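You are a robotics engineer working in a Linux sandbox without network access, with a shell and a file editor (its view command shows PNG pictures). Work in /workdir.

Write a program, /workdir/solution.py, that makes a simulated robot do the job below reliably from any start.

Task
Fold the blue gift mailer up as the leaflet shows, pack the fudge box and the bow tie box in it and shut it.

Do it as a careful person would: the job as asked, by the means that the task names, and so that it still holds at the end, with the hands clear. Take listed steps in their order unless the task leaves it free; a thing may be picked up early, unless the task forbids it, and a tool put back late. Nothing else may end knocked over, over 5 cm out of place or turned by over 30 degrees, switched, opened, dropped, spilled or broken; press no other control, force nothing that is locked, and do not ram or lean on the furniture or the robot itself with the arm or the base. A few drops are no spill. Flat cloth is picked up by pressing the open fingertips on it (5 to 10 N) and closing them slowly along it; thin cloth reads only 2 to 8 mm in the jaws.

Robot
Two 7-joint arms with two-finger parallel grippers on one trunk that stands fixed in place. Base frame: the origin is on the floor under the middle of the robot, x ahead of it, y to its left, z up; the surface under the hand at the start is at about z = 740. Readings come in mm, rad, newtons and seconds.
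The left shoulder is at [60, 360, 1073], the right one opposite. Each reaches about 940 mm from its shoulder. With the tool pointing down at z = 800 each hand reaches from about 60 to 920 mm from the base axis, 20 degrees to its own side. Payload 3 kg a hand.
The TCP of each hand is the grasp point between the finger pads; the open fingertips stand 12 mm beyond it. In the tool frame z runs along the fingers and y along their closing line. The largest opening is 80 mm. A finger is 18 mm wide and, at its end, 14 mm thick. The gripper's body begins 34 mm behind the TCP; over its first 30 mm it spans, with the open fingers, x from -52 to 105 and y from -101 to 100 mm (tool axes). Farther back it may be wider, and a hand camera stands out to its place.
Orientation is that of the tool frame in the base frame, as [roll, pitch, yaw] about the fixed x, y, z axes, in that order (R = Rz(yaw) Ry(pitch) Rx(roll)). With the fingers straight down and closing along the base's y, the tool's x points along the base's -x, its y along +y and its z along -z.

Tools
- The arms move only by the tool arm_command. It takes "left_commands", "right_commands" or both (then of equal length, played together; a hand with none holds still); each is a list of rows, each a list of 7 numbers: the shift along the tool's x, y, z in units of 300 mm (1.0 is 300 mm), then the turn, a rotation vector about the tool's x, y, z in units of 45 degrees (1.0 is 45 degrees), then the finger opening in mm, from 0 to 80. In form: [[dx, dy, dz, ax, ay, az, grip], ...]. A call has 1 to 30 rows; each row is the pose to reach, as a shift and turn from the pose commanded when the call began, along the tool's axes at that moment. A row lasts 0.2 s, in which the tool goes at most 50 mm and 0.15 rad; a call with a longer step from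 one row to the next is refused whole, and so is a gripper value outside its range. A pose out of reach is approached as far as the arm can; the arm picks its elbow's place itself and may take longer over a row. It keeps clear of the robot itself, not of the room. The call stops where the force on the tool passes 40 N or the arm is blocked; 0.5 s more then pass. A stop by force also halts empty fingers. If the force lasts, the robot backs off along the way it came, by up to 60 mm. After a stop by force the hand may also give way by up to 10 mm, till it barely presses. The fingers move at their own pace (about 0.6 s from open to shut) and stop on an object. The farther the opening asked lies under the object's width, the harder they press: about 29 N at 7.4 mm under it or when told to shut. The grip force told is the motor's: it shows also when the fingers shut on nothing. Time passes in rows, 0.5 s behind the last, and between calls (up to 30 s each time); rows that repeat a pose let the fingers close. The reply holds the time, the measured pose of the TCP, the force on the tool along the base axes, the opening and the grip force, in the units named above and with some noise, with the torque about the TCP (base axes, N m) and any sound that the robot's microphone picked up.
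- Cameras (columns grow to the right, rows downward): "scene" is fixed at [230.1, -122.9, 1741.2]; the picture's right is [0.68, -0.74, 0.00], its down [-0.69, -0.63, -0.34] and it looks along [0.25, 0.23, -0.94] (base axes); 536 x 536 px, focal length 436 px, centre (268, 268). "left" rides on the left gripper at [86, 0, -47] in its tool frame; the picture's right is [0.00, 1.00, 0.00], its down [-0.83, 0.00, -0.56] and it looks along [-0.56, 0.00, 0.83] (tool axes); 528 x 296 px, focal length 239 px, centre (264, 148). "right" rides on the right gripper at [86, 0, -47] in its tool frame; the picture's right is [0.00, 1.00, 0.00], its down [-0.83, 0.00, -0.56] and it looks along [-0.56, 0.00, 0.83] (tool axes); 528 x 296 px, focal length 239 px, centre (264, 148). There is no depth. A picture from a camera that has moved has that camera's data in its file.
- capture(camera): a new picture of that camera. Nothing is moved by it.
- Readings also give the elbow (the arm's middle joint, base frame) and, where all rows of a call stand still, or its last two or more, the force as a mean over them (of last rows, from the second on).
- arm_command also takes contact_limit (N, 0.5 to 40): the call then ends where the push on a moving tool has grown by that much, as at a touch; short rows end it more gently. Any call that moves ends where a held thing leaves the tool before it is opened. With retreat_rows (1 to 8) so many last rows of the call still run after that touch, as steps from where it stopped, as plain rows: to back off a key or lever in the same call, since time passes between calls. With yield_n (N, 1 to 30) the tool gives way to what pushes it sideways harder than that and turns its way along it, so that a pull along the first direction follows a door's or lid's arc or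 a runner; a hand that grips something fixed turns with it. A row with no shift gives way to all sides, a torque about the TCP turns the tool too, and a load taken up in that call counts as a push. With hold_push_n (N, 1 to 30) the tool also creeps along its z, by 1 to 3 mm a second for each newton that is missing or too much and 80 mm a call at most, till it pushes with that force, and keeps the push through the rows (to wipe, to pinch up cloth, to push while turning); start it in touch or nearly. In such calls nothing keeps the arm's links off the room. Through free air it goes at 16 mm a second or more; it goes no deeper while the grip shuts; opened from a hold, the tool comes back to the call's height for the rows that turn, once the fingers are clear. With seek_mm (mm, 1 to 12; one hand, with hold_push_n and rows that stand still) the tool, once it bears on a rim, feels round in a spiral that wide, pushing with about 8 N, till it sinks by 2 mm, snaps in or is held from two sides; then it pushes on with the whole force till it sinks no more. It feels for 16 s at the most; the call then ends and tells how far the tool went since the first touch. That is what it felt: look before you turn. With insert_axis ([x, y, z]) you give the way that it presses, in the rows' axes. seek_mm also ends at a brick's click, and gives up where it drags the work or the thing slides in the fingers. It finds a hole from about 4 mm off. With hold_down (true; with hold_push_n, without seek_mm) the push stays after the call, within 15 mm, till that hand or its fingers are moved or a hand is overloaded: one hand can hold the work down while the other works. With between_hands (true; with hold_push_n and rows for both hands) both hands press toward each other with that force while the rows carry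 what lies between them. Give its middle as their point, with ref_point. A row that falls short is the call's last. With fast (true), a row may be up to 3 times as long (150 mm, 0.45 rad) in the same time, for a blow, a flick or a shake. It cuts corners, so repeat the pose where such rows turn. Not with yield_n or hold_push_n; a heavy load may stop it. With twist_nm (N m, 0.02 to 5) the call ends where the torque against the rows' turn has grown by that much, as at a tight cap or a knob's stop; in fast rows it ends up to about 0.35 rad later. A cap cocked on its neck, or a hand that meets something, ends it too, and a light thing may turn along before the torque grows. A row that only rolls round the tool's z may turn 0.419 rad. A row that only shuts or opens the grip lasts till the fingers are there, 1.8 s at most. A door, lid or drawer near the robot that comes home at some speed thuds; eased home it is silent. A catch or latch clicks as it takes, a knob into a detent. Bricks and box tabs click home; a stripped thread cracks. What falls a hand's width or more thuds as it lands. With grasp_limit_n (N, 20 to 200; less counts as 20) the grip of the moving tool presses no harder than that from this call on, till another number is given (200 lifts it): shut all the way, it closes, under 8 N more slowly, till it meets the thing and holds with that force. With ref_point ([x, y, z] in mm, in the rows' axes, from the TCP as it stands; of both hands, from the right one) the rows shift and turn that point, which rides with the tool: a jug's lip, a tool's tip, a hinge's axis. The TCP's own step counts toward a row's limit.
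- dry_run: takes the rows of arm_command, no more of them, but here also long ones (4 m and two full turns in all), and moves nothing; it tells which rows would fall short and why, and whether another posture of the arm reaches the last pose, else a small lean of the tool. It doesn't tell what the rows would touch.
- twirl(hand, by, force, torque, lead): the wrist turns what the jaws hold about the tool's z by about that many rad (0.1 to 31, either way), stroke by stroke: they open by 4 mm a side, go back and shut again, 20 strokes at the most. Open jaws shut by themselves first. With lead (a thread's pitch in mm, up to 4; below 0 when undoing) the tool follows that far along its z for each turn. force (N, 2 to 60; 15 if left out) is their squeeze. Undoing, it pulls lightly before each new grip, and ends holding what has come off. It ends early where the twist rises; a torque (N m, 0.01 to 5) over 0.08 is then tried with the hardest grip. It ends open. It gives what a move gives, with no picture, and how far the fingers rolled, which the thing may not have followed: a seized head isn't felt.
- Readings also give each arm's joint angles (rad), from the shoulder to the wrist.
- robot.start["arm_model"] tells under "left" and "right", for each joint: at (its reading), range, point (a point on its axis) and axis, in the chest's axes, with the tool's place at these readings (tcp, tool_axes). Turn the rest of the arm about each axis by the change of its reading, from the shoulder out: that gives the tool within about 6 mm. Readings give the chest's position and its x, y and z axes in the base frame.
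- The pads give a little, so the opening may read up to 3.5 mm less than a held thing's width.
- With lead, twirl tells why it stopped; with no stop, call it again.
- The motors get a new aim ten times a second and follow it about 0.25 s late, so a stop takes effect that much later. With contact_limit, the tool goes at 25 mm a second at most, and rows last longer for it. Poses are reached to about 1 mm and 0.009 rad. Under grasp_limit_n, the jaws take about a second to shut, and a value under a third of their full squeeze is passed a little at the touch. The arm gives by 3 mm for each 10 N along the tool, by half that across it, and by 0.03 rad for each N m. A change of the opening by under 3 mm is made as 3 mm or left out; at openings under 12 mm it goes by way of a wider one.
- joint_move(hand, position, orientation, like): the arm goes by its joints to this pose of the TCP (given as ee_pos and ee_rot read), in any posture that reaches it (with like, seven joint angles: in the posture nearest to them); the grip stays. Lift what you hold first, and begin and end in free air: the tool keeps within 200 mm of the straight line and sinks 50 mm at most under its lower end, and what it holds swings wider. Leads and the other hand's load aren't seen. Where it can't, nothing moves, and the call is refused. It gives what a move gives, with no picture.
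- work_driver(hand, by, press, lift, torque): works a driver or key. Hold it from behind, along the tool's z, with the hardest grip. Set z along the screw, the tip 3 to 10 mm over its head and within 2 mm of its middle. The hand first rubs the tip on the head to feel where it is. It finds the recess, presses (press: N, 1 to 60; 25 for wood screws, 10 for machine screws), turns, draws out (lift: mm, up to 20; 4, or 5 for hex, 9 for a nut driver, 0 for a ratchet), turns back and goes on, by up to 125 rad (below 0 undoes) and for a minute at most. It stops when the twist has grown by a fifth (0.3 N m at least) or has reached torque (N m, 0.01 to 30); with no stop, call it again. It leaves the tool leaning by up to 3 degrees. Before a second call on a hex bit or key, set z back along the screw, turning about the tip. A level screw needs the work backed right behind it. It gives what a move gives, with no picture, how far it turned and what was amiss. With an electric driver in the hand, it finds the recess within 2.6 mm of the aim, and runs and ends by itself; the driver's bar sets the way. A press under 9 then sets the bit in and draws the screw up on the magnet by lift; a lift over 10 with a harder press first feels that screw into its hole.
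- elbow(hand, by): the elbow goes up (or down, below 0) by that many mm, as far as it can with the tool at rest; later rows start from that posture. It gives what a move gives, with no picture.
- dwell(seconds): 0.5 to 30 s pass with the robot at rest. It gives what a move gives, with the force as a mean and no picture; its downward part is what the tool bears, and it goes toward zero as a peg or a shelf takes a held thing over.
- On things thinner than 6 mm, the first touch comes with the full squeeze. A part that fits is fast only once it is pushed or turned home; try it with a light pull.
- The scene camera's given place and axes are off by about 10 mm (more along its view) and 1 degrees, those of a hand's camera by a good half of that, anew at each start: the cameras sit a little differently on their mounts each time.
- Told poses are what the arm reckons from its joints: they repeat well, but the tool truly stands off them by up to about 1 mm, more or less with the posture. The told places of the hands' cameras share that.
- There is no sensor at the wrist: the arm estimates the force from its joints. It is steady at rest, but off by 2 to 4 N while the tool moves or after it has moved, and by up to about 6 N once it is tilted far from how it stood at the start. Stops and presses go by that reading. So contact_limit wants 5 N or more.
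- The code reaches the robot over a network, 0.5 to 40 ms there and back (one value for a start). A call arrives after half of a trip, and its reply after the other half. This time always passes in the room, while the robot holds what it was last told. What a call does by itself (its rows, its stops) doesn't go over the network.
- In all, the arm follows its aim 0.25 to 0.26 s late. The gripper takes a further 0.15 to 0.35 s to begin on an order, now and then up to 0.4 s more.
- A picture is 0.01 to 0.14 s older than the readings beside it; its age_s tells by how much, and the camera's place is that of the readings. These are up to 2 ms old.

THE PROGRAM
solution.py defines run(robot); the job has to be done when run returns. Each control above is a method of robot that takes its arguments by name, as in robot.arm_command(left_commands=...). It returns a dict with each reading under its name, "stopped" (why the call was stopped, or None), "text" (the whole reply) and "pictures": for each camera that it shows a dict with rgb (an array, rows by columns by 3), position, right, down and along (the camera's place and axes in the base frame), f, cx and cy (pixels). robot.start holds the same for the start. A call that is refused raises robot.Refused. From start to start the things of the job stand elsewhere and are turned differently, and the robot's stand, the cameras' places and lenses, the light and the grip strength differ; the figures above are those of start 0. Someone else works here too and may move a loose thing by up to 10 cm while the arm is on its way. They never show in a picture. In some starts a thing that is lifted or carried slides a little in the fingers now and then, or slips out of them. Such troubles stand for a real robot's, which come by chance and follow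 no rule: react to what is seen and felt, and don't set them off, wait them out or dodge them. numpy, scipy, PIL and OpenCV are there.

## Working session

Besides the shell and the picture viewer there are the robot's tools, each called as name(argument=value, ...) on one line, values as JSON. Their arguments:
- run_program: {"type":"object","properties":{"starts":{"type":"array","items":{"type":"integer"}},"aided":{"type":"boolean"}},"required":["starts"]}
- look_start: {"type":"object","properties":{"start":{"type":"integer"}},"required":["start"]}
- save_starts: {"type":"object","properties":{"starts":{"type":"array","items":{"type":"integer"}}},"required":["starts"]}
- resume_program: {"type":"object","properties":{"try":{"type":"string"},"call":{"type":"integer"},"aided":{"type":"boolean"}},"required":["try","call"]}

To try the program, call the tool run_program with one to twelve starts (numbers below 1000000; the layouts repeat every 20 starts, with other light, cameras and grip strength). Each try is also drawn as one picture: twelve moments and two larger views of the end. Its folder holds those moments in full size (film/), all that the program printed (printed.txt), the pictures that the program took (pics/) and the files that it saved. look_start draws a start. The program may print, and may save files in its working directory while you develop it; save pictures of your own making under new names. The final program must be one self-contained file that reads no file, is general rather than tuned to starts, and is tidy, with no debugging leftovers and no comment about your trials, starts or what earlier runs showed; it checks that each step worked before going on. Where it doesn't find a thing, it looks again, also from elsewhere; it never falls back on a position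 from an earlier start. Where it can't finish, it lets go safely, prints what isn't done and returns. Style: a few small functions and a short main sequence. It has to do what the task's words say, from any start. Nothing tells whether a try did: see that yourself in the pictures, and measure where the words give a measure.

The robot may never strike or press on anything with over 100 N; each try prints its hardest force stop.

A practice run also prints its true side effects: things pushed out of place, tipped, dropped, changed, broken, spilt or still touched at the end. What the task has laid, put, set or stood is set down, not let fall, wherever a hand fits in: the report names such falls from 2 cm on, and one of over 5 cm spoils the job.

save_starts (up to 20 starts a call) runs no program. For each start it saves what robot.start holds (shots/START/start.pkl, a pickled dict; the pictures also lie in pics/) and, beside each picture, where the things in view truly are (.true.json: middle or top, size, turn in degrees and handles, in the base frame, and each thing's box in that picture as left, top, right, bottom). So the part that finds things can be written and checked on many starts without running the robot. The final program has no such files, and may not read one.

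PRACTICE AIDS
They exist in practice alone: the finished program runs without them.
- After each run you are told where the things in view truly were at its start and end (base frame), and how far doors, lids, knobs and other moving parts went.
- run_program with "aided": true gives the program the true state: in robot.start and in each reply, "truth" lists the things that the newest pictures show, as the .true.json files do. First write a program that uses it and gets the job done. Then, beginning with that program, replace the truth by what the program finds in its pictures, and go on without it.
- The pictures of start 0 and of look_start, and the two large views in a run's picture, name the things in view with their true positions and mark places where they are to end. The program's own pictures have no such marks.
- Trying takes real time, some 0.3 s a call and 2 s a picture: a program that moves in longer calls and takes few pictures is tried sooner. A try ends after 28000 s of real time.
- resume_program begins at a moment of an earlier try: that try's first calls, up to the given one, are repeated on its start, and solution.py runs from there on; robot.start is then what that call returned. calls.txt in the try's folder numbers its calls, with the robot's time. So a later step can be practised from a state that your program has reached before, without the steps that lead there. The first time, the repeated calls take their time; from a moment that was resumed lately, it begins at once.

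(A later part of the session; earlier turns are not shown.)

View /workdir/pics/m0.png

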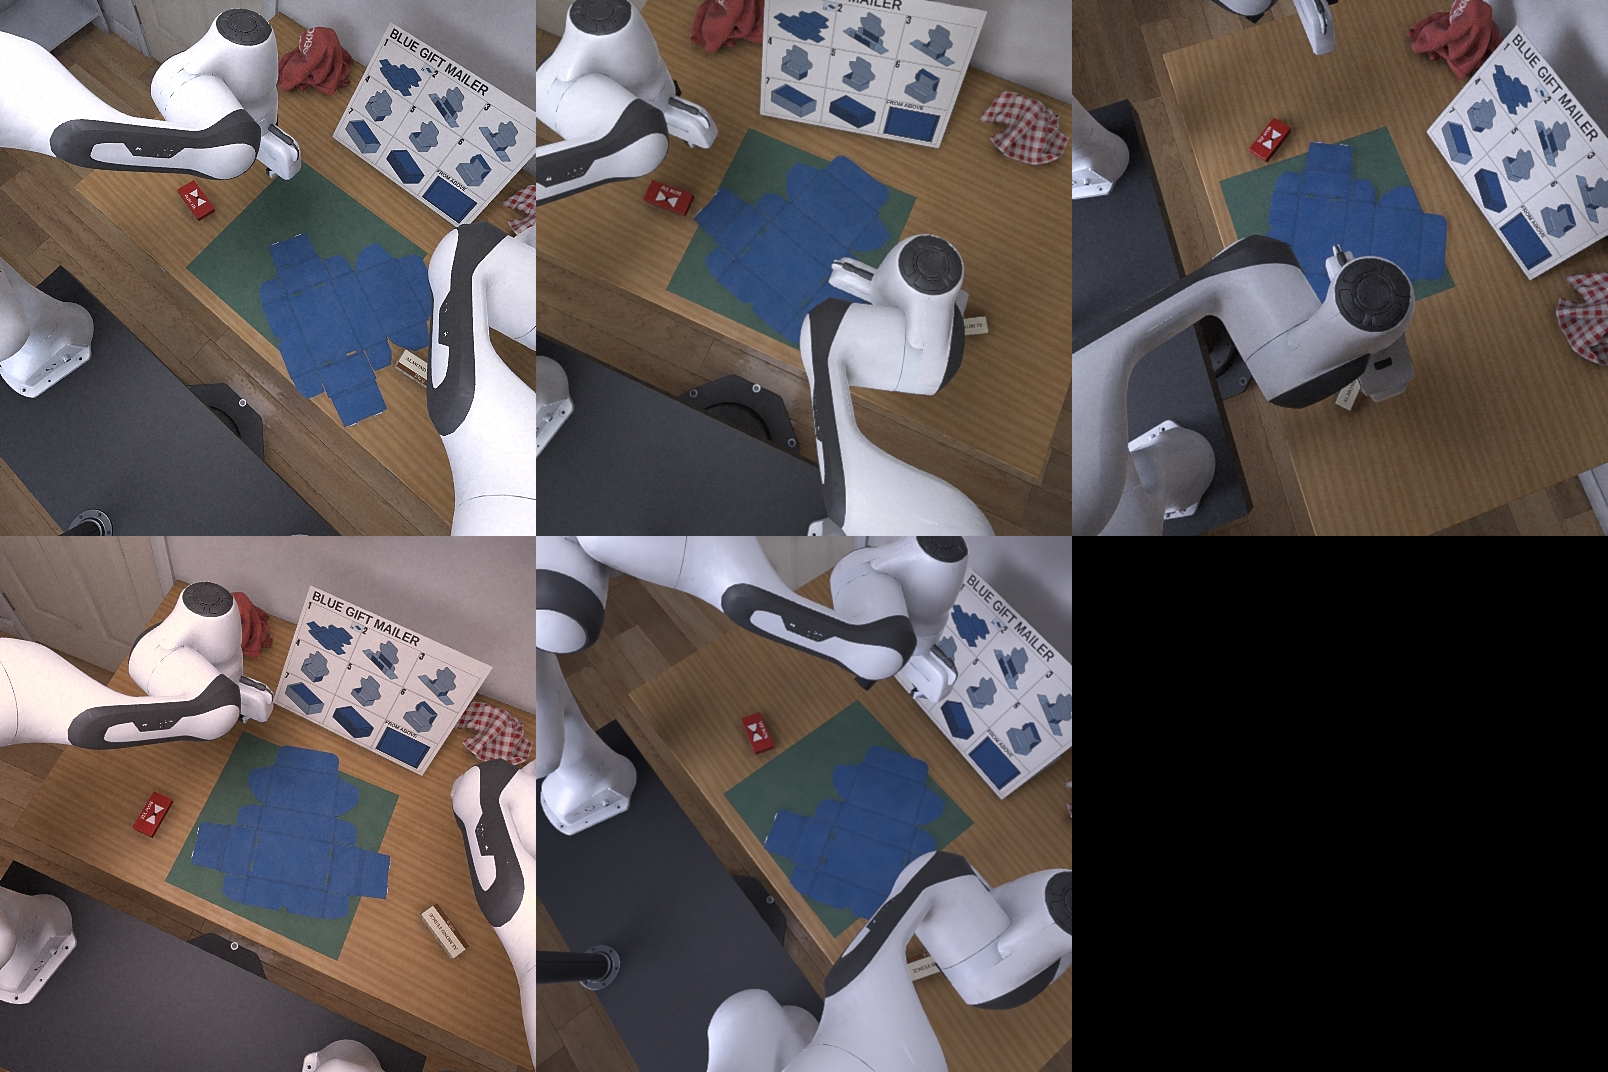

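View /workdir/pics/m1.png

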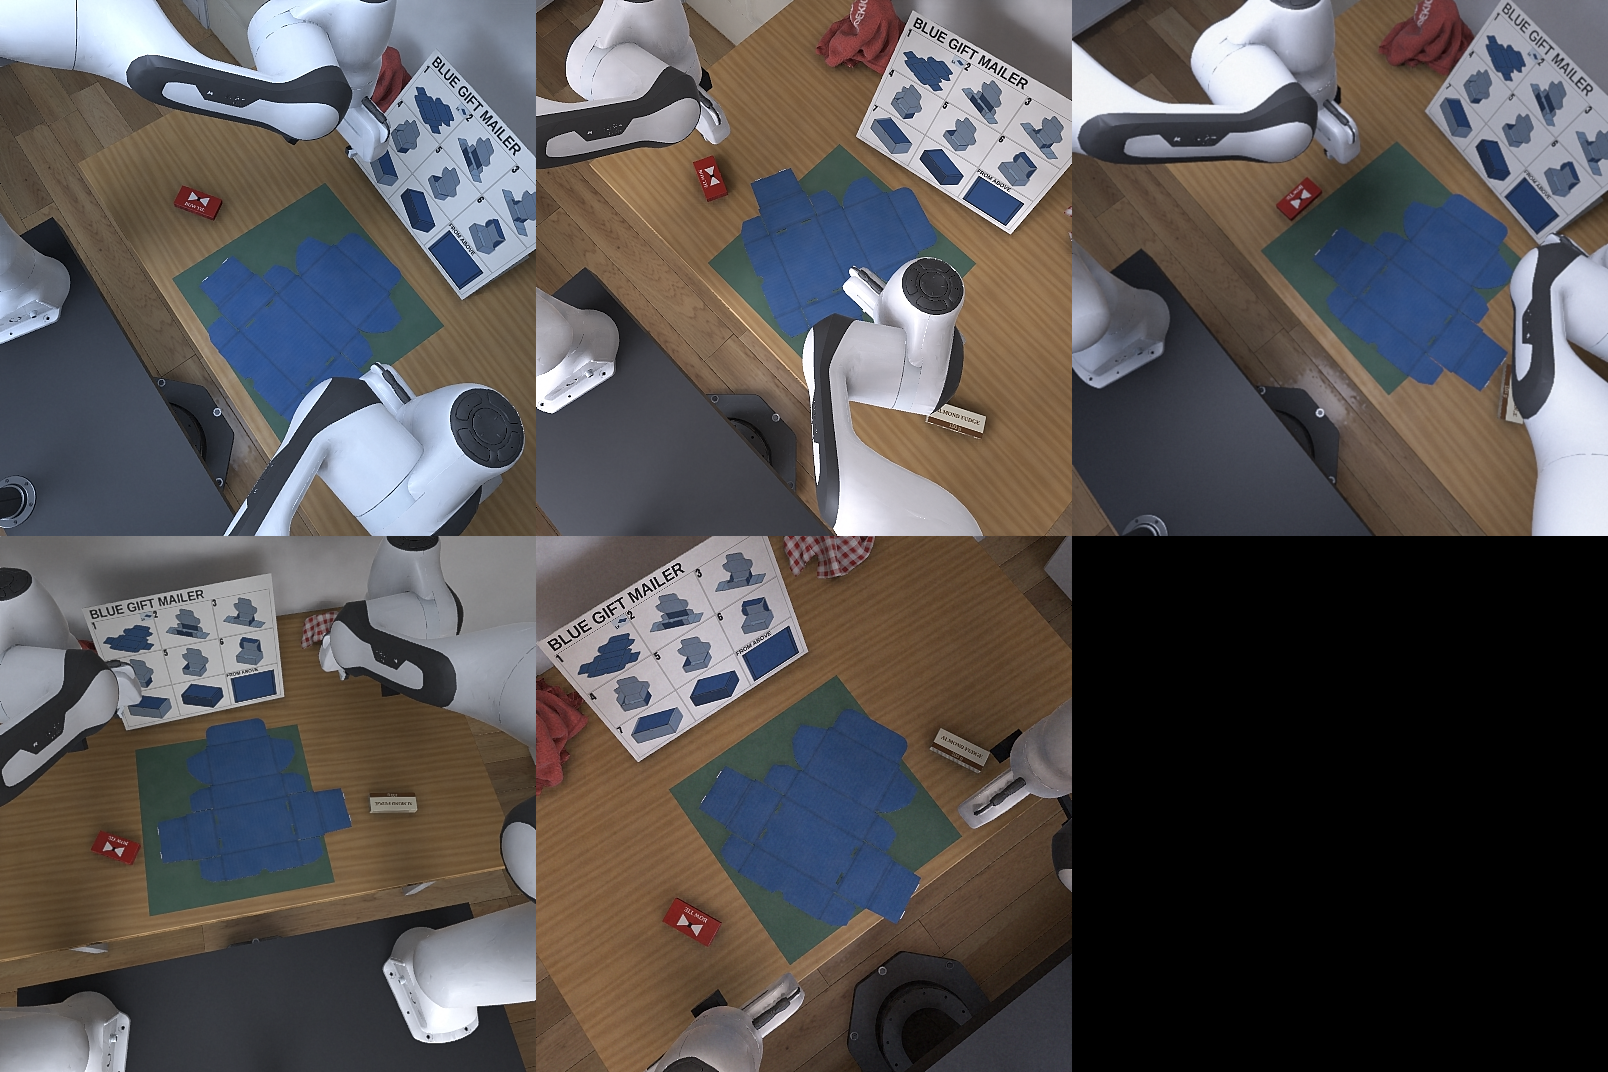

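View /workdir/pics/m2.png

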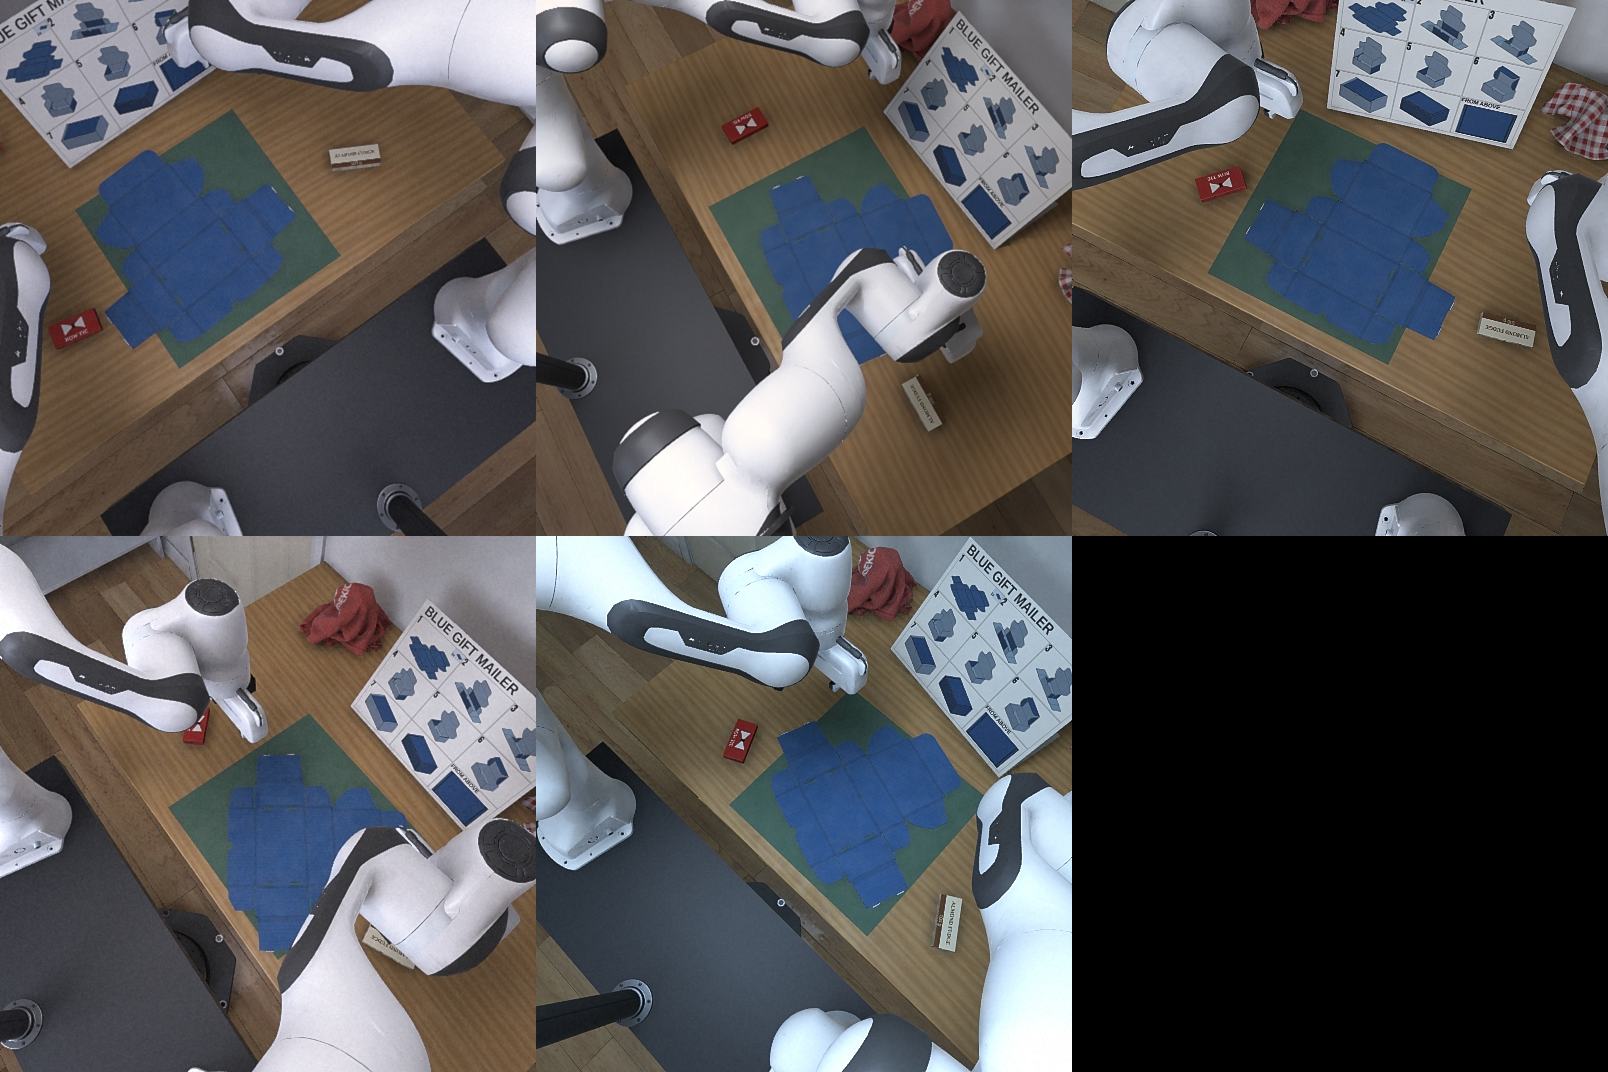

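View /workdir/pics/m3.png

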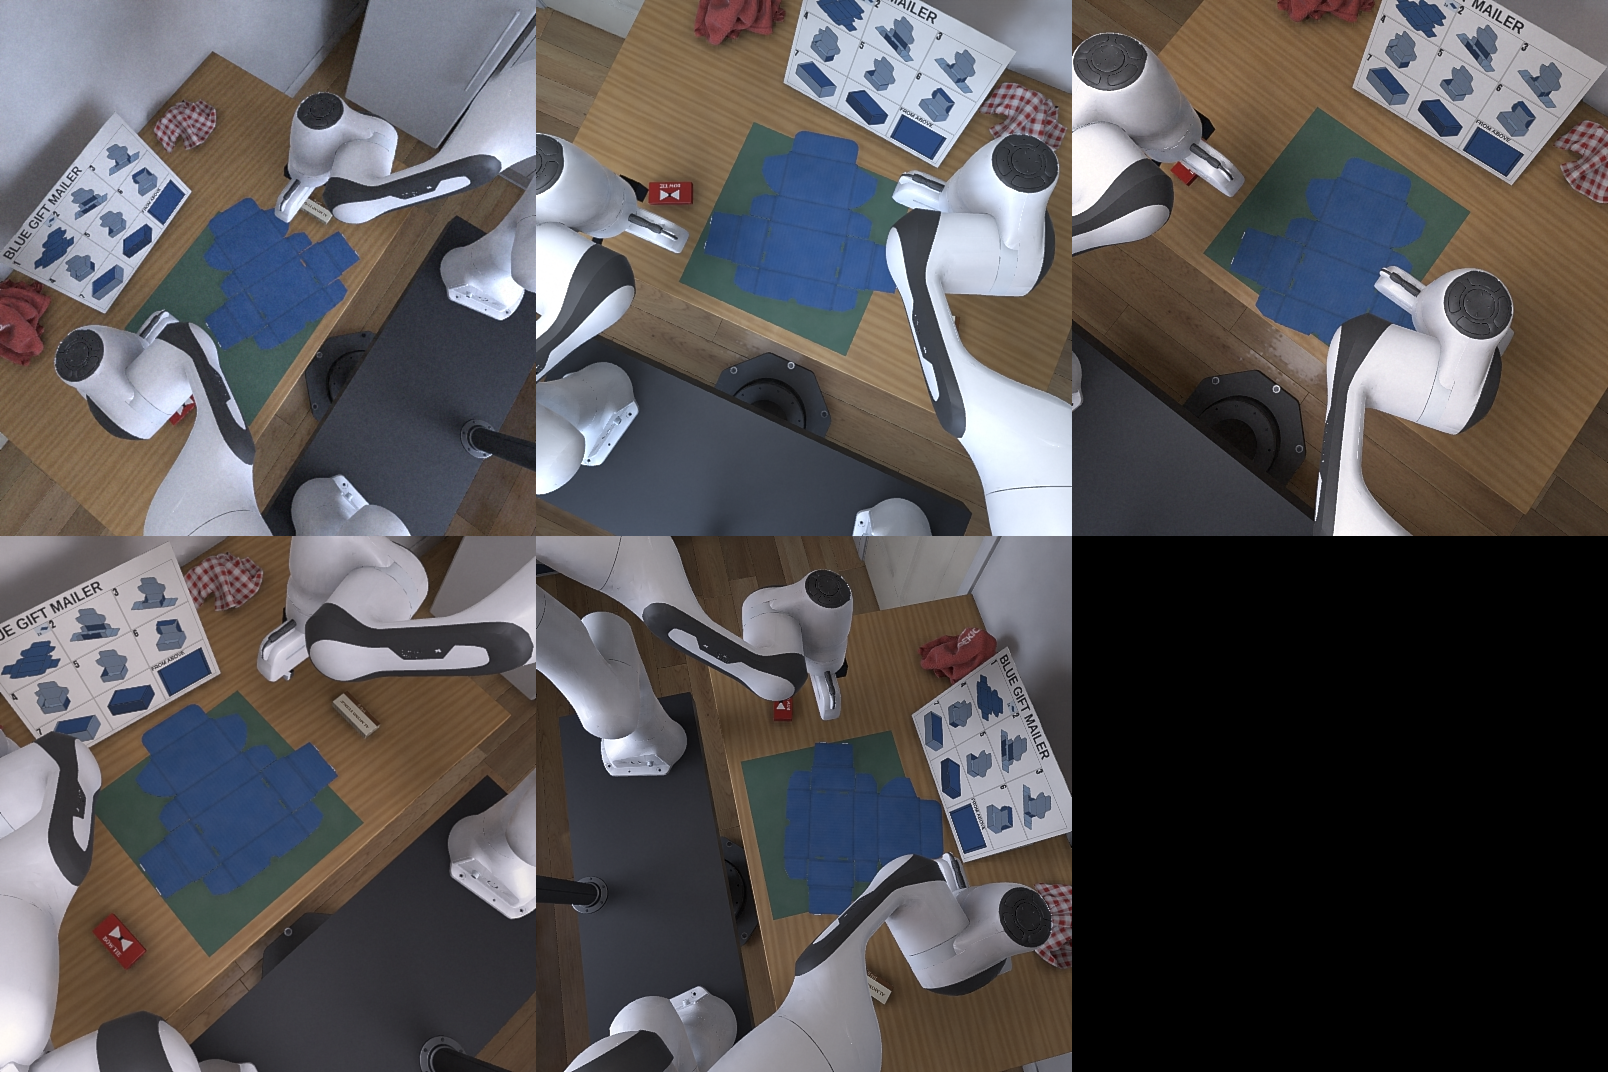

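```bash
cd /workdir; cat > geo.py <<'E'
import json,glob,pickle,numpy as np
acc={}
for s in range(20):
    T={}
    for c in ['scene','left','right']:
        for t in json.load(open(f'shots/{s}/pics/000_{c}.true.json'))['things']:
            T[t['name']]=t
    m=T['blue gift mailer']; a=np.radians(m['yaw']+90); c=np.array(m['centre'])
    R=np.array([[np.cos(a),-np.sin(a),0],[np.sin(a),np.cos(a),0],[0,0,1]])
    for n,t in T.items():
        if 'pivot' in t:
            acc.setdefault(n,[]).append(np.r_[R.T@(np.array(t['centre'])-c),R.T@(np.array(t['pivot'])-c),R.T@np.array(t['axis']), R.T@(np.array(t['handles'][0])-c) if 'handles' in t else [0,0,0], t['now'],t['shut_open']])
    if s in (4,5,10,11): print(s,T['gift mailer leaflet'], m['centre'])
np.set_printoptions(precision=1,suppress=True,linewidth=200)
for n in sorted(acc): print(n[17:].ljust(20),len(acc[n]),np.mean(acc[n],0))
print(set(n for s in range(20) for c in ['scene','left','right'] for n in [t['name'] for t in json.load(open(f'shots/{s}/pics/000_{c}.true.json'))['things']]))
E
python3 geo.py
```

```text
4 {'name': 'gift mailer leaflet', 'centre': [879.0, -55.0, 873.0], 'size': [420.0, 193.0, 265.0], 'yaw': -94.0, 'tilt': 0, 'foot_top_z': [740.0, 1005.0], 'box': [309, 231, 528, 296]} [419.0, -171.0, 741.0]
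5 {'name': 'gift mailer leaflet', 'centre': [907.0, 16.0, 873.0], 'size': [420.0, 193.0, 265.0], 'yaw': -94.0, 'tilt': 0, 'foot_top_z': [740.0, 1005.0], 'box': [298, 227, 516, 296]} [440.0, -50.0, 741.0]
10 {'name': 'gift mailer leaflet', 'centre': [921.0, -37.0, 873.0], 'size': [420.0, 193.0, 265.0], 'yaw': -88.0, 'tilt': 0, 'foot_top_z': [740.0, 1005.0], 'box': [227, 139, 519, 296]} [468.0, 47.0, 741.0]
11 {'name': 'gift mailer leaflet', 'centre': [854.0, 18.0, 873.0], 'size': [420.0, 193.0, 265.0], 'yaw': -85.0, 'tilt': 0, 'foot_top_z': [740.0, 1005.0], 'box': [296, 204, 528, 296]} [427.0, -53.0, 741.0]
back wall            16 [88.1  0.1  0.  56.6  0.1  0.   0.  -1.   0.   0.   0.   0.   0.  90.   0. ]
front wall           7 [-87.8   0.3   0.  -56.6   0.2   0.    0.    1.    0.    0.    0.    0.    0.   90.    0. ]
left back ear        16 [ 86.8 114.9   0.   88.9  89.8   0.    1.   -0.    0.   82.9 134.3   0.    0.   90.    0. ]
left front ear       11 [-86.7 114.8   0.  -88.8  89.8   0.    1.   -0.    0.  -82.8 134.3   0.    0.   90.    0. ]
left inner wall      16 [ -0.1 194.    0.    0.  163.2   0.    1.    0.    0.   -0.1 217.3   0.    0.   90.    0. ]
left lid wing        11 [175.  105.    0.  172.9  82.    0.    1.    0.    0.  186.4 128.2   0.    0.   90.    0. ]
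left outer wall      16 [  0.  125.    0.   -0.1  93.3   0.    1.    0.    0.    0.    0.    0.    0.   90.    0. ]
left wall top        16 [ -0.2 159.9   0.   -0.1 156.2   0.    1.    0.    0.    0.    0.    0.    0.   90.    0. ]
lid                  12 [174.2   0.    0.  119.4   0.2   0.    0.   -1.    0.    0.    0.    0.    0.   90.    0. ]
right back ear       20 [  86.7 -115.     0.    88.8  -89.9    0.    -1.    -0.     0.    82.6 -134.5    0.     0.    90.     0. ]
right front ear      10 [ -86.6 -114.8    0.   -88.9  -89.8    0.    -1.     0.     0.   -83.2 -134.4    0.     0.    90.     0. ]
right inner wall     18 [   0.1 -194.     0.     0.1 -163.1    0.    -1.    -0.     0.    -0.  -217.5    0.     0.    90.     0. ]
right lid wing       19 [ 174.9 -105.3    0.   172.8  -82.     0.    -1.    -0.     0.   186.1 -127.9    0.     0.    90.     0. ]
right outer wall     19 [   0.1 -125.     0.     0.   -93.4    0.    -1.    -0.     0.     0.     0.     0.     0.    90.     0. ]
right wall top       20 [   0.1 -159.8    0.     0.  -156.3    0.    -1.    -0.     0.     0.     0.     0.     0.    90.     0. ]
tuck flap            9 [257.1   0.2   0.  228.8   0.1   0.    0.   -1.    0.  277.3   0.2   0.    0.   90.    0. ]
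{'blue gift mailer left back ear', 'blue gift mailer right wall top', 'gift mailer leaflet', 'blue gift mailer right back ear', 'blue gift mailer right inner wall', 'blue gift mailer lid', 'blue gift mailer left wall top', 'blue gift mailer left front ear', 'blue gift mailer right outer wall', 'bow tie box', 'blue gift mailer left inner wall', 'blue gift mailer right front ear', 'blue gift mailer left lid wing', 'blue gift mailer', 'blue gift mailer tuck flap', 'fudge box', 'blue gift mailer back wall', 'blue gift mailer inside', 'blue gift mailer front wall', 'blue gift mailer right lid wing', 'blue gift mailer left outer wall'}
```

```bash
cd /workdir; mkdir -p dev; cat > dev/lib0.py <<'E'
import numpy as np, cv2, pickle
from scipy.spatial.transform import Rotation as Rot, Slerp
np.set_printoptions(precision=1,suppress=True,linewidth=200)
def unit(v):
    v=np.asarray(v,float); return v/np.linalg.norm(v)
def Rz(a): return Rot.from_euler('z',a,degrees=True).as_matrix()
def Ry(a): return Rot.from_euler('y',a,degrees=True).as_matrix()
def Rx(a): return Rot.from_euler('x',a,degrees=True).as_matrix()
DOWN=np.diag([-1.,1,-1])
CAM_P=np.array([86.,0,-47]); CAM_R=np.array([[0,1,0],[-0.83,0,-0.56],[-0.56,0,0.83]]).T
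CAM_R=Rot.from_matrix(CAM_R).as_matrix()
H=('left','right')
class Bot:
    def __init__(s,robot):
        s.r=robot; s.last=robot.start; s.cmd={}; s.grip={}
        for h in H: s.sync(h); s.grip[h]=min(80,s.last[h+'_width'])
    def meas(s,h):
        return np.array(s.last[h+'_ee_pos'],float),Rot.from_euler('xyz',s.last[h+'_ee_rot']).as_matrix()
    def sync(s,h): s.cmd[h]=s.meas(h)
    def go(s,goals,speed=45,turn=0.14,hold=0,**kw):
        """goals: hand -> list of (p,R,grip); same length"""
        n=len(next(iter(goals.values())))
        rows={h:[] for h in goals}
        cur={h:s.cmd[h]+(s.grip[h],) for h in goals}
        for i in range(n):
            nxt={}
            k=1
            for h in goals:
                p,R,g=goals[h][i]
                p=cur[h][0] if p is None else np.array(p,float); R=cur[h][1] if R is None else R; g=cur[h][2] if g is None else g
                nxt[h]=(p,R,g)
                k=max(k,np.linalg.norm(p-cur[h][0])/speed,Rot.from_matrix(cur[h][1].T@R).magnitude()/turn)
            k=int(np.ceil(k-1e-6))
            for h in goals:
                p0,R0,g0=cur[h]; p,R,g=nxt[h]; rv=Rot.from_matrix(R0.T@R).as_rotvec()
                for j in range(1,k+1):
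                    rows[h].append((p0+(p-p0)*j/k,R0@Rot.from_rotvec(rv*j/k).as_matrix(),g))
            cur=nxt
        for h in goals: rows[h]+=[rows[h][-1]]*hold
        N=len(next(iter(rows.values())))
        for a in range(0,N,30):
            args={}
            for h in goals:
                p0,R0=s.cmd[h]
                args[h+'_commands']=[[float(x) for x in np.r_[R0.T@(p-p0)/300,Rot.from_matrix(R0.T@R).as_rotvec()/(np.pi/4),g]] for p,R,g in rows[h][a:a+30]]
            s.last=s.r.arm_command(**args,**kw)
            for h in goals:
                p,R,g=rows[h][a:a+30][-1]; s.cmd[h]=(p,R); s.grip[h]=g
            if s.last['stopped']:
                print('STOP',s.last['stopped'])
                for h in goals: s.sync(h)
                break
        return s.last
    def mv(s,h,p=None,R=None,g=None,**kw): return s.go({h:[(p,R,g)]},**kw)
    def snap(s,cam,name=None):
        r=s.r.capture(camera=cam); s.last=r; pic=r['pictures'][cam]
        if name:
            cv2.imwrite(name+'.png',pic['rgb'][:,:,::-1]); pickle.dump(r,open(name+'.pkl','wb'))
        return pic
    def show(s,tag=''):
        for h in H:
            p,R=s.meas(h)
            print(tag,h,'t',s.last['clock'],'p',p,'err',p-s.cmd[h][0],'F',s.last[h+'_force'],'w',s.last[h+'_width'])
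def truth(r): return {t['name'].replace('blue gift mailer ',''):t for t in r['truth']}
E
cat > dev/x1.py <<'E'
def run(robot):
    b=Bot(robot)
    print(robot.start.keys()); print(robot.start['truth'])
    T=truth(robot.start)
    m=T['blue gift mailer']; c=np.array(m['centre'],float); M=Rz(m['yaw']+90)
    L=np.array([921,-37,873.]); RL=Rz(2)
    b.go({'left':[([450,420,1050],DOWN,0)],'right':[([450,-420,1050],DOWN,0)]})
    print(b.last['text']); print(b.last.keys())
    b.snap('scene','scene0')
    # leaflet
    up=RL@unit([134,0,265]); nrm=RL@unit([-265,0,134]); lf=RL@np.array([0,1,0.])
    mid=L+RL@np.array([-96+67,0,0])
    Rc=np.c_[lf,up,-nrm]; Rt=Rc@CAM_R.T
    print(Rt)
    k=0
    for row in (70,-10,-95):
        for col in ((140,0,-140) if row!=-10 else (-140,0,140)):
            cam=mid+up*row+lf*col+nrm*150+np.array([0,0,15])
            p=cam-Rt@CAM_P
            if k==0: b.mv('right',p+[-100,0,50],Rt,80)
            b.mv('right',p,Rt,80); b.show()
            b.snap('right',f'leaf_{row}_{col}'); k+=1
    b.mv('right',b.cmd['right'][0]+[-100,0,100])
    Rc=M@np.array([[0,1,0],[1,0,0],[0,0,-1.]]).T; Rt=Rc@CAM_R.T
    for i,(x,y,z) in enumerate([(80,0,420),(0,0,300),(170,0,300),(0,-150,170),(-60,-80,170),(80,-80,170),(200,-60,170),(-60,0,170),(0,150,170)]):
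        cam=c+M@np.array([x,y,z])
        b.mv('right',cam-Rt@CAM_P,Rt,80); b.show()
        b.snap('right',f'top{i}')
E
cat dev/lib0.py dev/x1.py > solution.py
```

```text
(no output)
```

run_program(starts=[10], aided=true)

```text
start 10: the program ran to its end; ended at 38 s after 40 calls; force stops 0; side effects: none; picture: runs/002_start10/film.png
truly, at the start (base frame, mm): blue gift mailer middle [468.0, 47.0, 741.0], turned -85.0 degrees; fudge box middle [472.0, -365.0, 749.0], turned -118.0 degrees; blue gift mailer inside top [472.0, 47.0, 743.0], turned -85.0 degrees; bow tie box middle [503.0, 340.0, 749.0], turned -101.0 degrees; blue gift mailer left inner wall middle [452.0, 240.0, 741.0], turned to 0.0 degrees (shut 90.0, open 0.0); blue gift mailer left back ear middle [545.0, 169.0, 741.0], turned to 0.0 degrees (shut 90.0, open 0.0); blue gift mailer left wall top middle [455.0, 206.0, 741.0], turned to 0.0 degrees (shut 90.0, open 0.0); blue gift mailer left lid wing middle [634.0, 166.0, 741.0], turned to 0.0 degrees (shut 90.0, open 0.0); blue gift mailer left outer wall middle [458.0, 172.0, 741.0], turned to -0.0 degrees (shut 90.0, open 0.0); blue gift mailer right lid wing middle [651.0, -43.0, 741.0], turned to 0.0 degrees (shut 90.0, open 0.0); blue gift mailer right back ear middle [564.0, -60.0, 741.0], turned to 0.0 degrees (shut 90.0, open 0.0); blue gift mailer right inner wall middle [484.0, -146.0, 741.0], turned to 0.0 degrees (shut 90.0, open 0.0); gift mailer leaflet middle [921.0, -37.0, 873.0], turned -88.0 degrees; blue gift mailer right wall top middle [482.0, -112.0, 741.0], turned to 0.0 degrees (shut 90.0, open 0.0); blue gift mailer left front ear middle [372.0, 154.0, 741.0], turned to -0.0 degrees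 (shut 90.0, open 0.0); blue gift mailer right outer wall middle [479.0, -78.0, 741.0], turned to -0.0 degrees (shut 90.0, open 0.0)
truly, at the end (base frame, mm): blue gift mailer middle [468.0, 47.0, 741.0], turned -85.0 degrees; fudge box middle [472.0, -365.0, 749.0], turned -118.0 degrees; blue gift mailer inside top [472.0, 47.0, 743.0], turned -85.0 degrees; bow tie box middle [503.0, 340.0, 749.0], turned -101.0 degrees; blue gift mailer left wall top middle [455.0, 206.0, 741.0], turned to 0.0 degrees (shut 90.0, open 0.0); blue gift mailer left outer wall middle [458.0, 172.0, 741.0], turned to -0.0 degrees (shut 90.0, open 0.0); blue gift mailer left inner wall middle [452.0, 240.0, 741.0], turned to 0.0 degrees (shut 90.0, open 0.0); blue gift mailer left front ear middle [372.0, 154.0, 741.0], turned to -0.0 degrees (shut 90.0, open 0.0); blue gift mailer left back ear middle [545.0, 169.0, 741.0], turned to 0.0 degrees (shut 90.0, open 0.0); blue gift mailer front wall middle [381.0, 40.0, 741.0], turned to 0.0 degrees (shut 90.0, open 0.0); blue gift mailer back wall middle [556.0, 54.0, 741.0], turned to -0.0 degrees (shut 90.0, open 0.0); blue gift mailer left lid wing middle [634.0, 166.0, 741.0], turned to 0.0 degrees (shut 90.0, open 0.0); blue gift mailer lid middle [642.0, 62.0, 741.0], turned to -0.0 degrees (shut 90.0, open 0.0); blue gift mailer right front ear middle [391.0, -75.0, 741.0], turned to -0.0 degrees (shut 90.0, open 0.0); blue gift mailer right back ear middle [564.0, -60.0, 741.0], turned to 0.0 degrees (shut 90.0, open 0.0); blue gift mailer tuck flap middle [725.0, 68.0, 741.0], turned to 0.0 degrees (shut 90.0, open 0.0)
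truly, parts that move: blue gift mailer left inner wall turns from 90 (shut) to 0 (open) degrees: 0 at the start, 0 to 0 on the way, 0 at the end; blue gift mailer left back ear turns from 90 (shut) to 0 (open) degrees: 0 at the start, 0 to 0 on the way, 0 at the end; blue gift mailer left wall top turns from 90 (shut) to 0 (open) degrees: 0 at the start, 0 to 0 on the way, 0 at the end; blue gift mailer left lid wing turns from 90 (shut) to 0 (open) degrees: 0 at the start, 0 to 0 on the way, 0 at the end; blue gift mailer left outer wall turns from 90 (shut) to 0 (open) degrees: -0 at the start, -0 to -0 on the way, -0 at the end; blue gift mailer right lid wing turns from 90 (shut) to 0 (open) degrees: 0 at the start, 0 to 0 on the way, 0 at the end; blue gift mailer right back ear turns from 90 (shut) to 0 (open) degrees: 0 at the start, 0 to 0 on the way, 0 at the end; blue gift mailer right inner wall turns from 90 (shut) to 0 (open) degrees: 0 at the start, 0 to 0 on the way, 0 at the end
6, 0.6] w 0.0
 right t 13.5 p [ 776.9 -180.   985.5] err [-79.7  -0.7  37.9] F [-1.4, 0.8, -0.8] w 79.9
 left t 14.8 p [ 450.1  419.4 1050.1] err [ 0.1 -0.6  0.1] F [0.9, 0.6, -0.7] w 0.0
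 right t 14.8 p [773.6 -41.4 985.9] err [-78.1  -2.   38.3] F [-2.1, -0.5, -0.7] w 79.9
 left t 16.3 p [ 450.   419.9 1049.9] err [ 0.  -0.1 -0.1] F [0.4, -0.6, 0.3] w 0.0
 right t 16.3 p [767.5  99.8 985.1] err [-79.3  -0.7  37.5] F [-1.0, 1.0, -0.7] w 79.9
 left t 17.3 p [ 450.1  419.5 1050. ] err [ 0.1 -0.5  0. ] F [0.4, -0.4, 0.3] w 0.0
 right t 17.3 p [729.5  98.2 909.9] err [-79.   -1.   38.1] F [-0.6, 0.2, 0.4] w 79.9
 left t 19.4 p [ 450.1  419.4 1050. ] err [ 0.1 -0.6  0. ] F [0.6, -0.5, 0.3] w 0.0
 right t 19.4 p [733.4 -41.  910.7] err [-79.9  -0.2  38.9] F [-0.5, -0.5, -1.2] w 79.9
 left t 20.9 p [ 450.1  419.4 1050.1] err [ 0.1 -0.6  0.1] F [1.1, -1.0, 1.1] w 0.0
 right t 20.9 p [ 738.4 -181.9  910.1] err [-79.8  -1.2  38.3] F [-0.8, 0.3, -1.6] w 79.9
 left t 25.1 p [ 450.3  419.5 1049.8] err [ 0.3 -0.5 -0.2] F [0.5, 1.4, 0.5] w 0.0
 right t 25.1 p [ 513.1   55.5 1112.6] err [-79.4  -2.4  38.7] F [2.0, -1.2, -0.5] w 79.9
 left t 27.2 p [ 450.2  419.4 1049.9] err [ 0.2 -0.6 -0.1] F [0.6, 0.2, 1.3] w 0.0
 right t 27.2 p [432.3  49.5 992.1] err [-80.5  -1.4  38.2] F [3.7, -2.4, 0.3] w 79.9
 left t 28.9 p [ 450.1  419.4 1049.9] err [ 0.1 -0.6 -0.1] F [0.0, 0.5, -1.0] w 0.0
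 right t 28.9 p [597.5  64.  992.3] err [-84.7  -1.7  38.4] F [2.1, -1.3, 0.8] w 79.9
 left t 31.4 p [ 450.2  419.6 1049.9] err [ 0.2 -0.4 -0.1] F [0.9, 0.5, 0.0] w 0.0
 right t 31.4 p [ 441.3 -101.9  861.8] err [-84.6  -3.4  37.9] F [3.5, -0.3, 0.5] w 79.9
 left t 32.5 p [ 450.2  419.6 1049.9] err [ 0.2 -0.4 -0.1] F [0.4, 0.1, -0.7] w 0.0
 right t 32.5 p [375.9 -36.6 861.8] err [-84.1  -2.6  37.9] F [4.2, -1.9, -0.7] w 79.9
 left t 33.8 p [ 450.1  419.8 1049.9] err [ 0.1 -0.2 -0.1] F [1.1, 1.1, -0.9] w 0.0
 right t 33.8 p [515.2 -24.6 861.1] err [-84.3  -2.8  37.2] F [2.7, -1.9, 0.1] w 79.9
 left t 35.1 p [ 450.1  419.7 1050. ] err [ 0.1 -0.3  0. ] F [0.2, 1.5, -0.1] w 0.0
 right t 35.1 p [632.2   6.8 862.6] err [-85.1  -1.8  38.7] F [2.4, -0.9, 0.1] w 79.9
 left t 36.9 p [ 450.4  419.6 1049.8] err [ 0.4 -0.4 -0.2] F [0.7, -0.8, 0.9] w 0.0
 right t 36.9 p [368.   42.4 862. ] err [-85.1  -3.3  38.1] F [3.8, -1.0, 0.6] w 79.9
 left t 38.3 p [ 450.   419.6 1050. ] err [ 0.  -0.4  0. ] F [0.4, -0.9, -1.2] w 0.0
 right t 38.3 p [414.7 197.7 861.9] err [-85.1  -2.7  38. ] F [2.8, -3.1, -0.4] w 79.9
```

```bash
cd /workdir; ls runs/002_start10 runs/002_start10/*/ | head -80; grep -n "right t" runs/002_start10/printed.txt | head -5; grep -A22 '^clock' runs/002_start10/printed.txt | cut -c1-400; head -c 1200 runs/002_start10/calls.txt
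```

```text
runs/002_start10:
calls.txt
film
film.png
leaf_-10_-140.pkl
leaf_-10_-140.png
leaf_-10_0.pkl
leaf_-10_0.png
leaf_-10_140.pkl
leaf_-10_140.png
leaf_-95_-140.pkl
leaf_-95_-140.png
leaf_-95_0.pkl
leaf_-95_0.png
leaf_-95_140.pkl
leaf_-95_140.png
leaf_70_-140.pkl
leaf_70_-140.png
leaf_70_0.pkl
leaf_70_0.png
leaf_70_140.pkl
leaf_70_140.png
pics
printed.txt
scene0.pkl
scene0.png
solution.py
top0.pkl
top0.png
top1.pkl
top1.png
top2.pkl
top2.png
top3.pkl
top3.png
top4.pkl
top4.png
top5.pkl
top5.png
top6.pkl
top6.png
top7.pkl
top7.png
top8.pkl
top8.png

runs/002_start10/film/:
00_0s.png
01_3s.png
02_3s.png
03_9s.png
04_15s.png
05_21s.png
06_21s.png
07_27s.png
08_32s.png
09_38s.png
10_38s.png
11_38s.png

runs/002_start10/pics/:
000_left.json
000_left.png
000_right.json
000_right.png
000_scene.json
000_scene.png
002_scene.json
002_scene.png
006_right.json
006_right.png
008_right.json
008_right.png
010_right.json
010_right.png
012_right.json
012_right.png
015_right.json
015_right.png
017_right.json
29: right t 8.8 p [ 803.2  100.  1057.8] err [-79.7  -1.8  38.8] F [-0.9, -0.2, -0.5] w 79.9
31: right t 11.2 p [ 808.8  -38.9 1056.5] err [-78.9  -0.7  37.5] F [-1.8, 0.6, -1.1] w 79.9
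33: right t 12.5 p [ 813.  -178.3 1057. ] err [-79.6  -0.2  38. ] F [-0.4, 1.0, -1.2] w 79.9
35: right t 13.5 p [ 776.9 -180.   985.5] err [-79.7  -0.7  37.9] F [-1.4, 0.8, -0.8] w 79.9
37: right t 14.8 p [773.6 -41.4 985.9] err [-78.1  -2.   38.3] F [-2.1, -0.5, -0.7] w 79.9
clock: 2.9
left_ee_pos: [450.0, 420.0, 1050.1]
left_ee_rot: [-3.14, 0.0, 3.14]
left_force: [-0.5, -1.3, 0.8]
left_ft_torque: [0.32, -0.09, -0.12]
left_width: 0.0
left_grasp_force: 27.0
left_joint angles: [-0.077, -0.445, -0.073, 2.583, -0.035, 1.004, -0.127]
left_elbow: [-1.9, 361.0, 1394.0]
right_ee_pos: [450.9, -420.3, 1049.8]
right_ee_rot: [3.14, 0.002, -3.14]
right_force: [0.9, -0.6, -1.5]
right_ft_torque: [-0.02, -0.25, 0.16]
right_width: 0.0
right_grasp_force: 22.1
right_joint angles: [-0.01, -0.447, -0.138, 2.581, -0.068, 1.002, -0.099]
right_elbow: [-3.0, -371.0, 1393.2]
left joints allow a turn about the tool's z of: [4.363, -3.142]
right joints allow a turn about the tool's z of: [3.142, -4.363]
chest position: [-0.1, -0.1, 1073.1]
chest axes: [[1.0, 0.0, 0.0001], [0.0, 1.0, 0.0], [-0.0001, 0.0, 1.0]]
dict_keys(['stopped', 'text', 'clock', 'left_ee_pos', 'left_ee_rot', 'left_force', 'left_ft_torque', 'left_width', 'left_grasp_force', 'left_joint angles', 'left_elbow', 'right_ee_pos', 'right_ee_rot', 'right_force', 'right_ft_torque', 'right_width', 'right_grasp_force', 'right_joint angles', 'right_elbow', "left joints allow a turn about the tool's z of", "right joints allow a turn about the tool
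[[-0.9 -0.   0.5]
1 2.9 s arm_command
2 2.9 s capture
3 7.1 s arm_command
4 8.8 s arm_command
5 8.8 s capture
6 11.2 s arm_command
7 11.2 s capture
8 12.5 s arm_command
9 12.5 s capture
10 13.5 s arm_command
11 13.5 s capture
12 14.8 s arm_command
13 14.8 s capture
14 16.3 s arm_command
15 16.3 s capture
16 17.3 s arm_command
17 17.3 s capture
18 19.4 s arm_command
19 19.4 s capture
20 20.9 s arm_command
21 20.9 s capture
22 22.2 s arm_command
23 25.1 s arm_command
24 25.1 s capture
25 27.2 s arm_command
26 27.2 s capture
27 28.9 s arm_command
28 29.0 s capture
29 31.4 s arm_command
30 31.4 s capture
31 32.5 s arm_command
32 32.5 s capture
33 33.8 s arm_command
34 33.8 s capture
35 35.1 s arm_command
36 35.1 s capture
37 36.9 s arm_command
38 37.0 s capture
39 38.3 s arm_command
40 38.3 s capture
```

```bash
cd /workdir; cat > mont.py <<'E'
import sys
from PIL import Image
# usage: mont.py out cols scale rot files...
out,cols,sc,rot=sys.argv[1],int(sys.argv[2]),float(sys.argv[3]),int(sys.argv[4])
ims=[Image.open(f).convert('RGB').rotate(rot) for f in sys.argv[5:]]
ims=[i.resize((int(i.width*sc),int(i.height*sc)),Image.LANCZOS) for i in ims]
w=max(i.width for i in ims);h=max(i.height for i in ims)
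W=Image.new('RGB',(w*cols,h*((len(ims)+cols-1)//cols)))
for k,i in enumerate(ims): W.paste(i,(w*(k%cols),h*(k//cols)))
W.save(out)
E
cd runs/002_start10; python3 ../../mont.py ../../pics/a.png 1 3 180 leaf_70_0.png;  python3 ../../mont.py ../../pics/b.png 1 3 180 leaf_-95_0.png; python3 ../../mont.py ../../pics/c.png 3 1 180 top?.png
```

```text
(no output)
```

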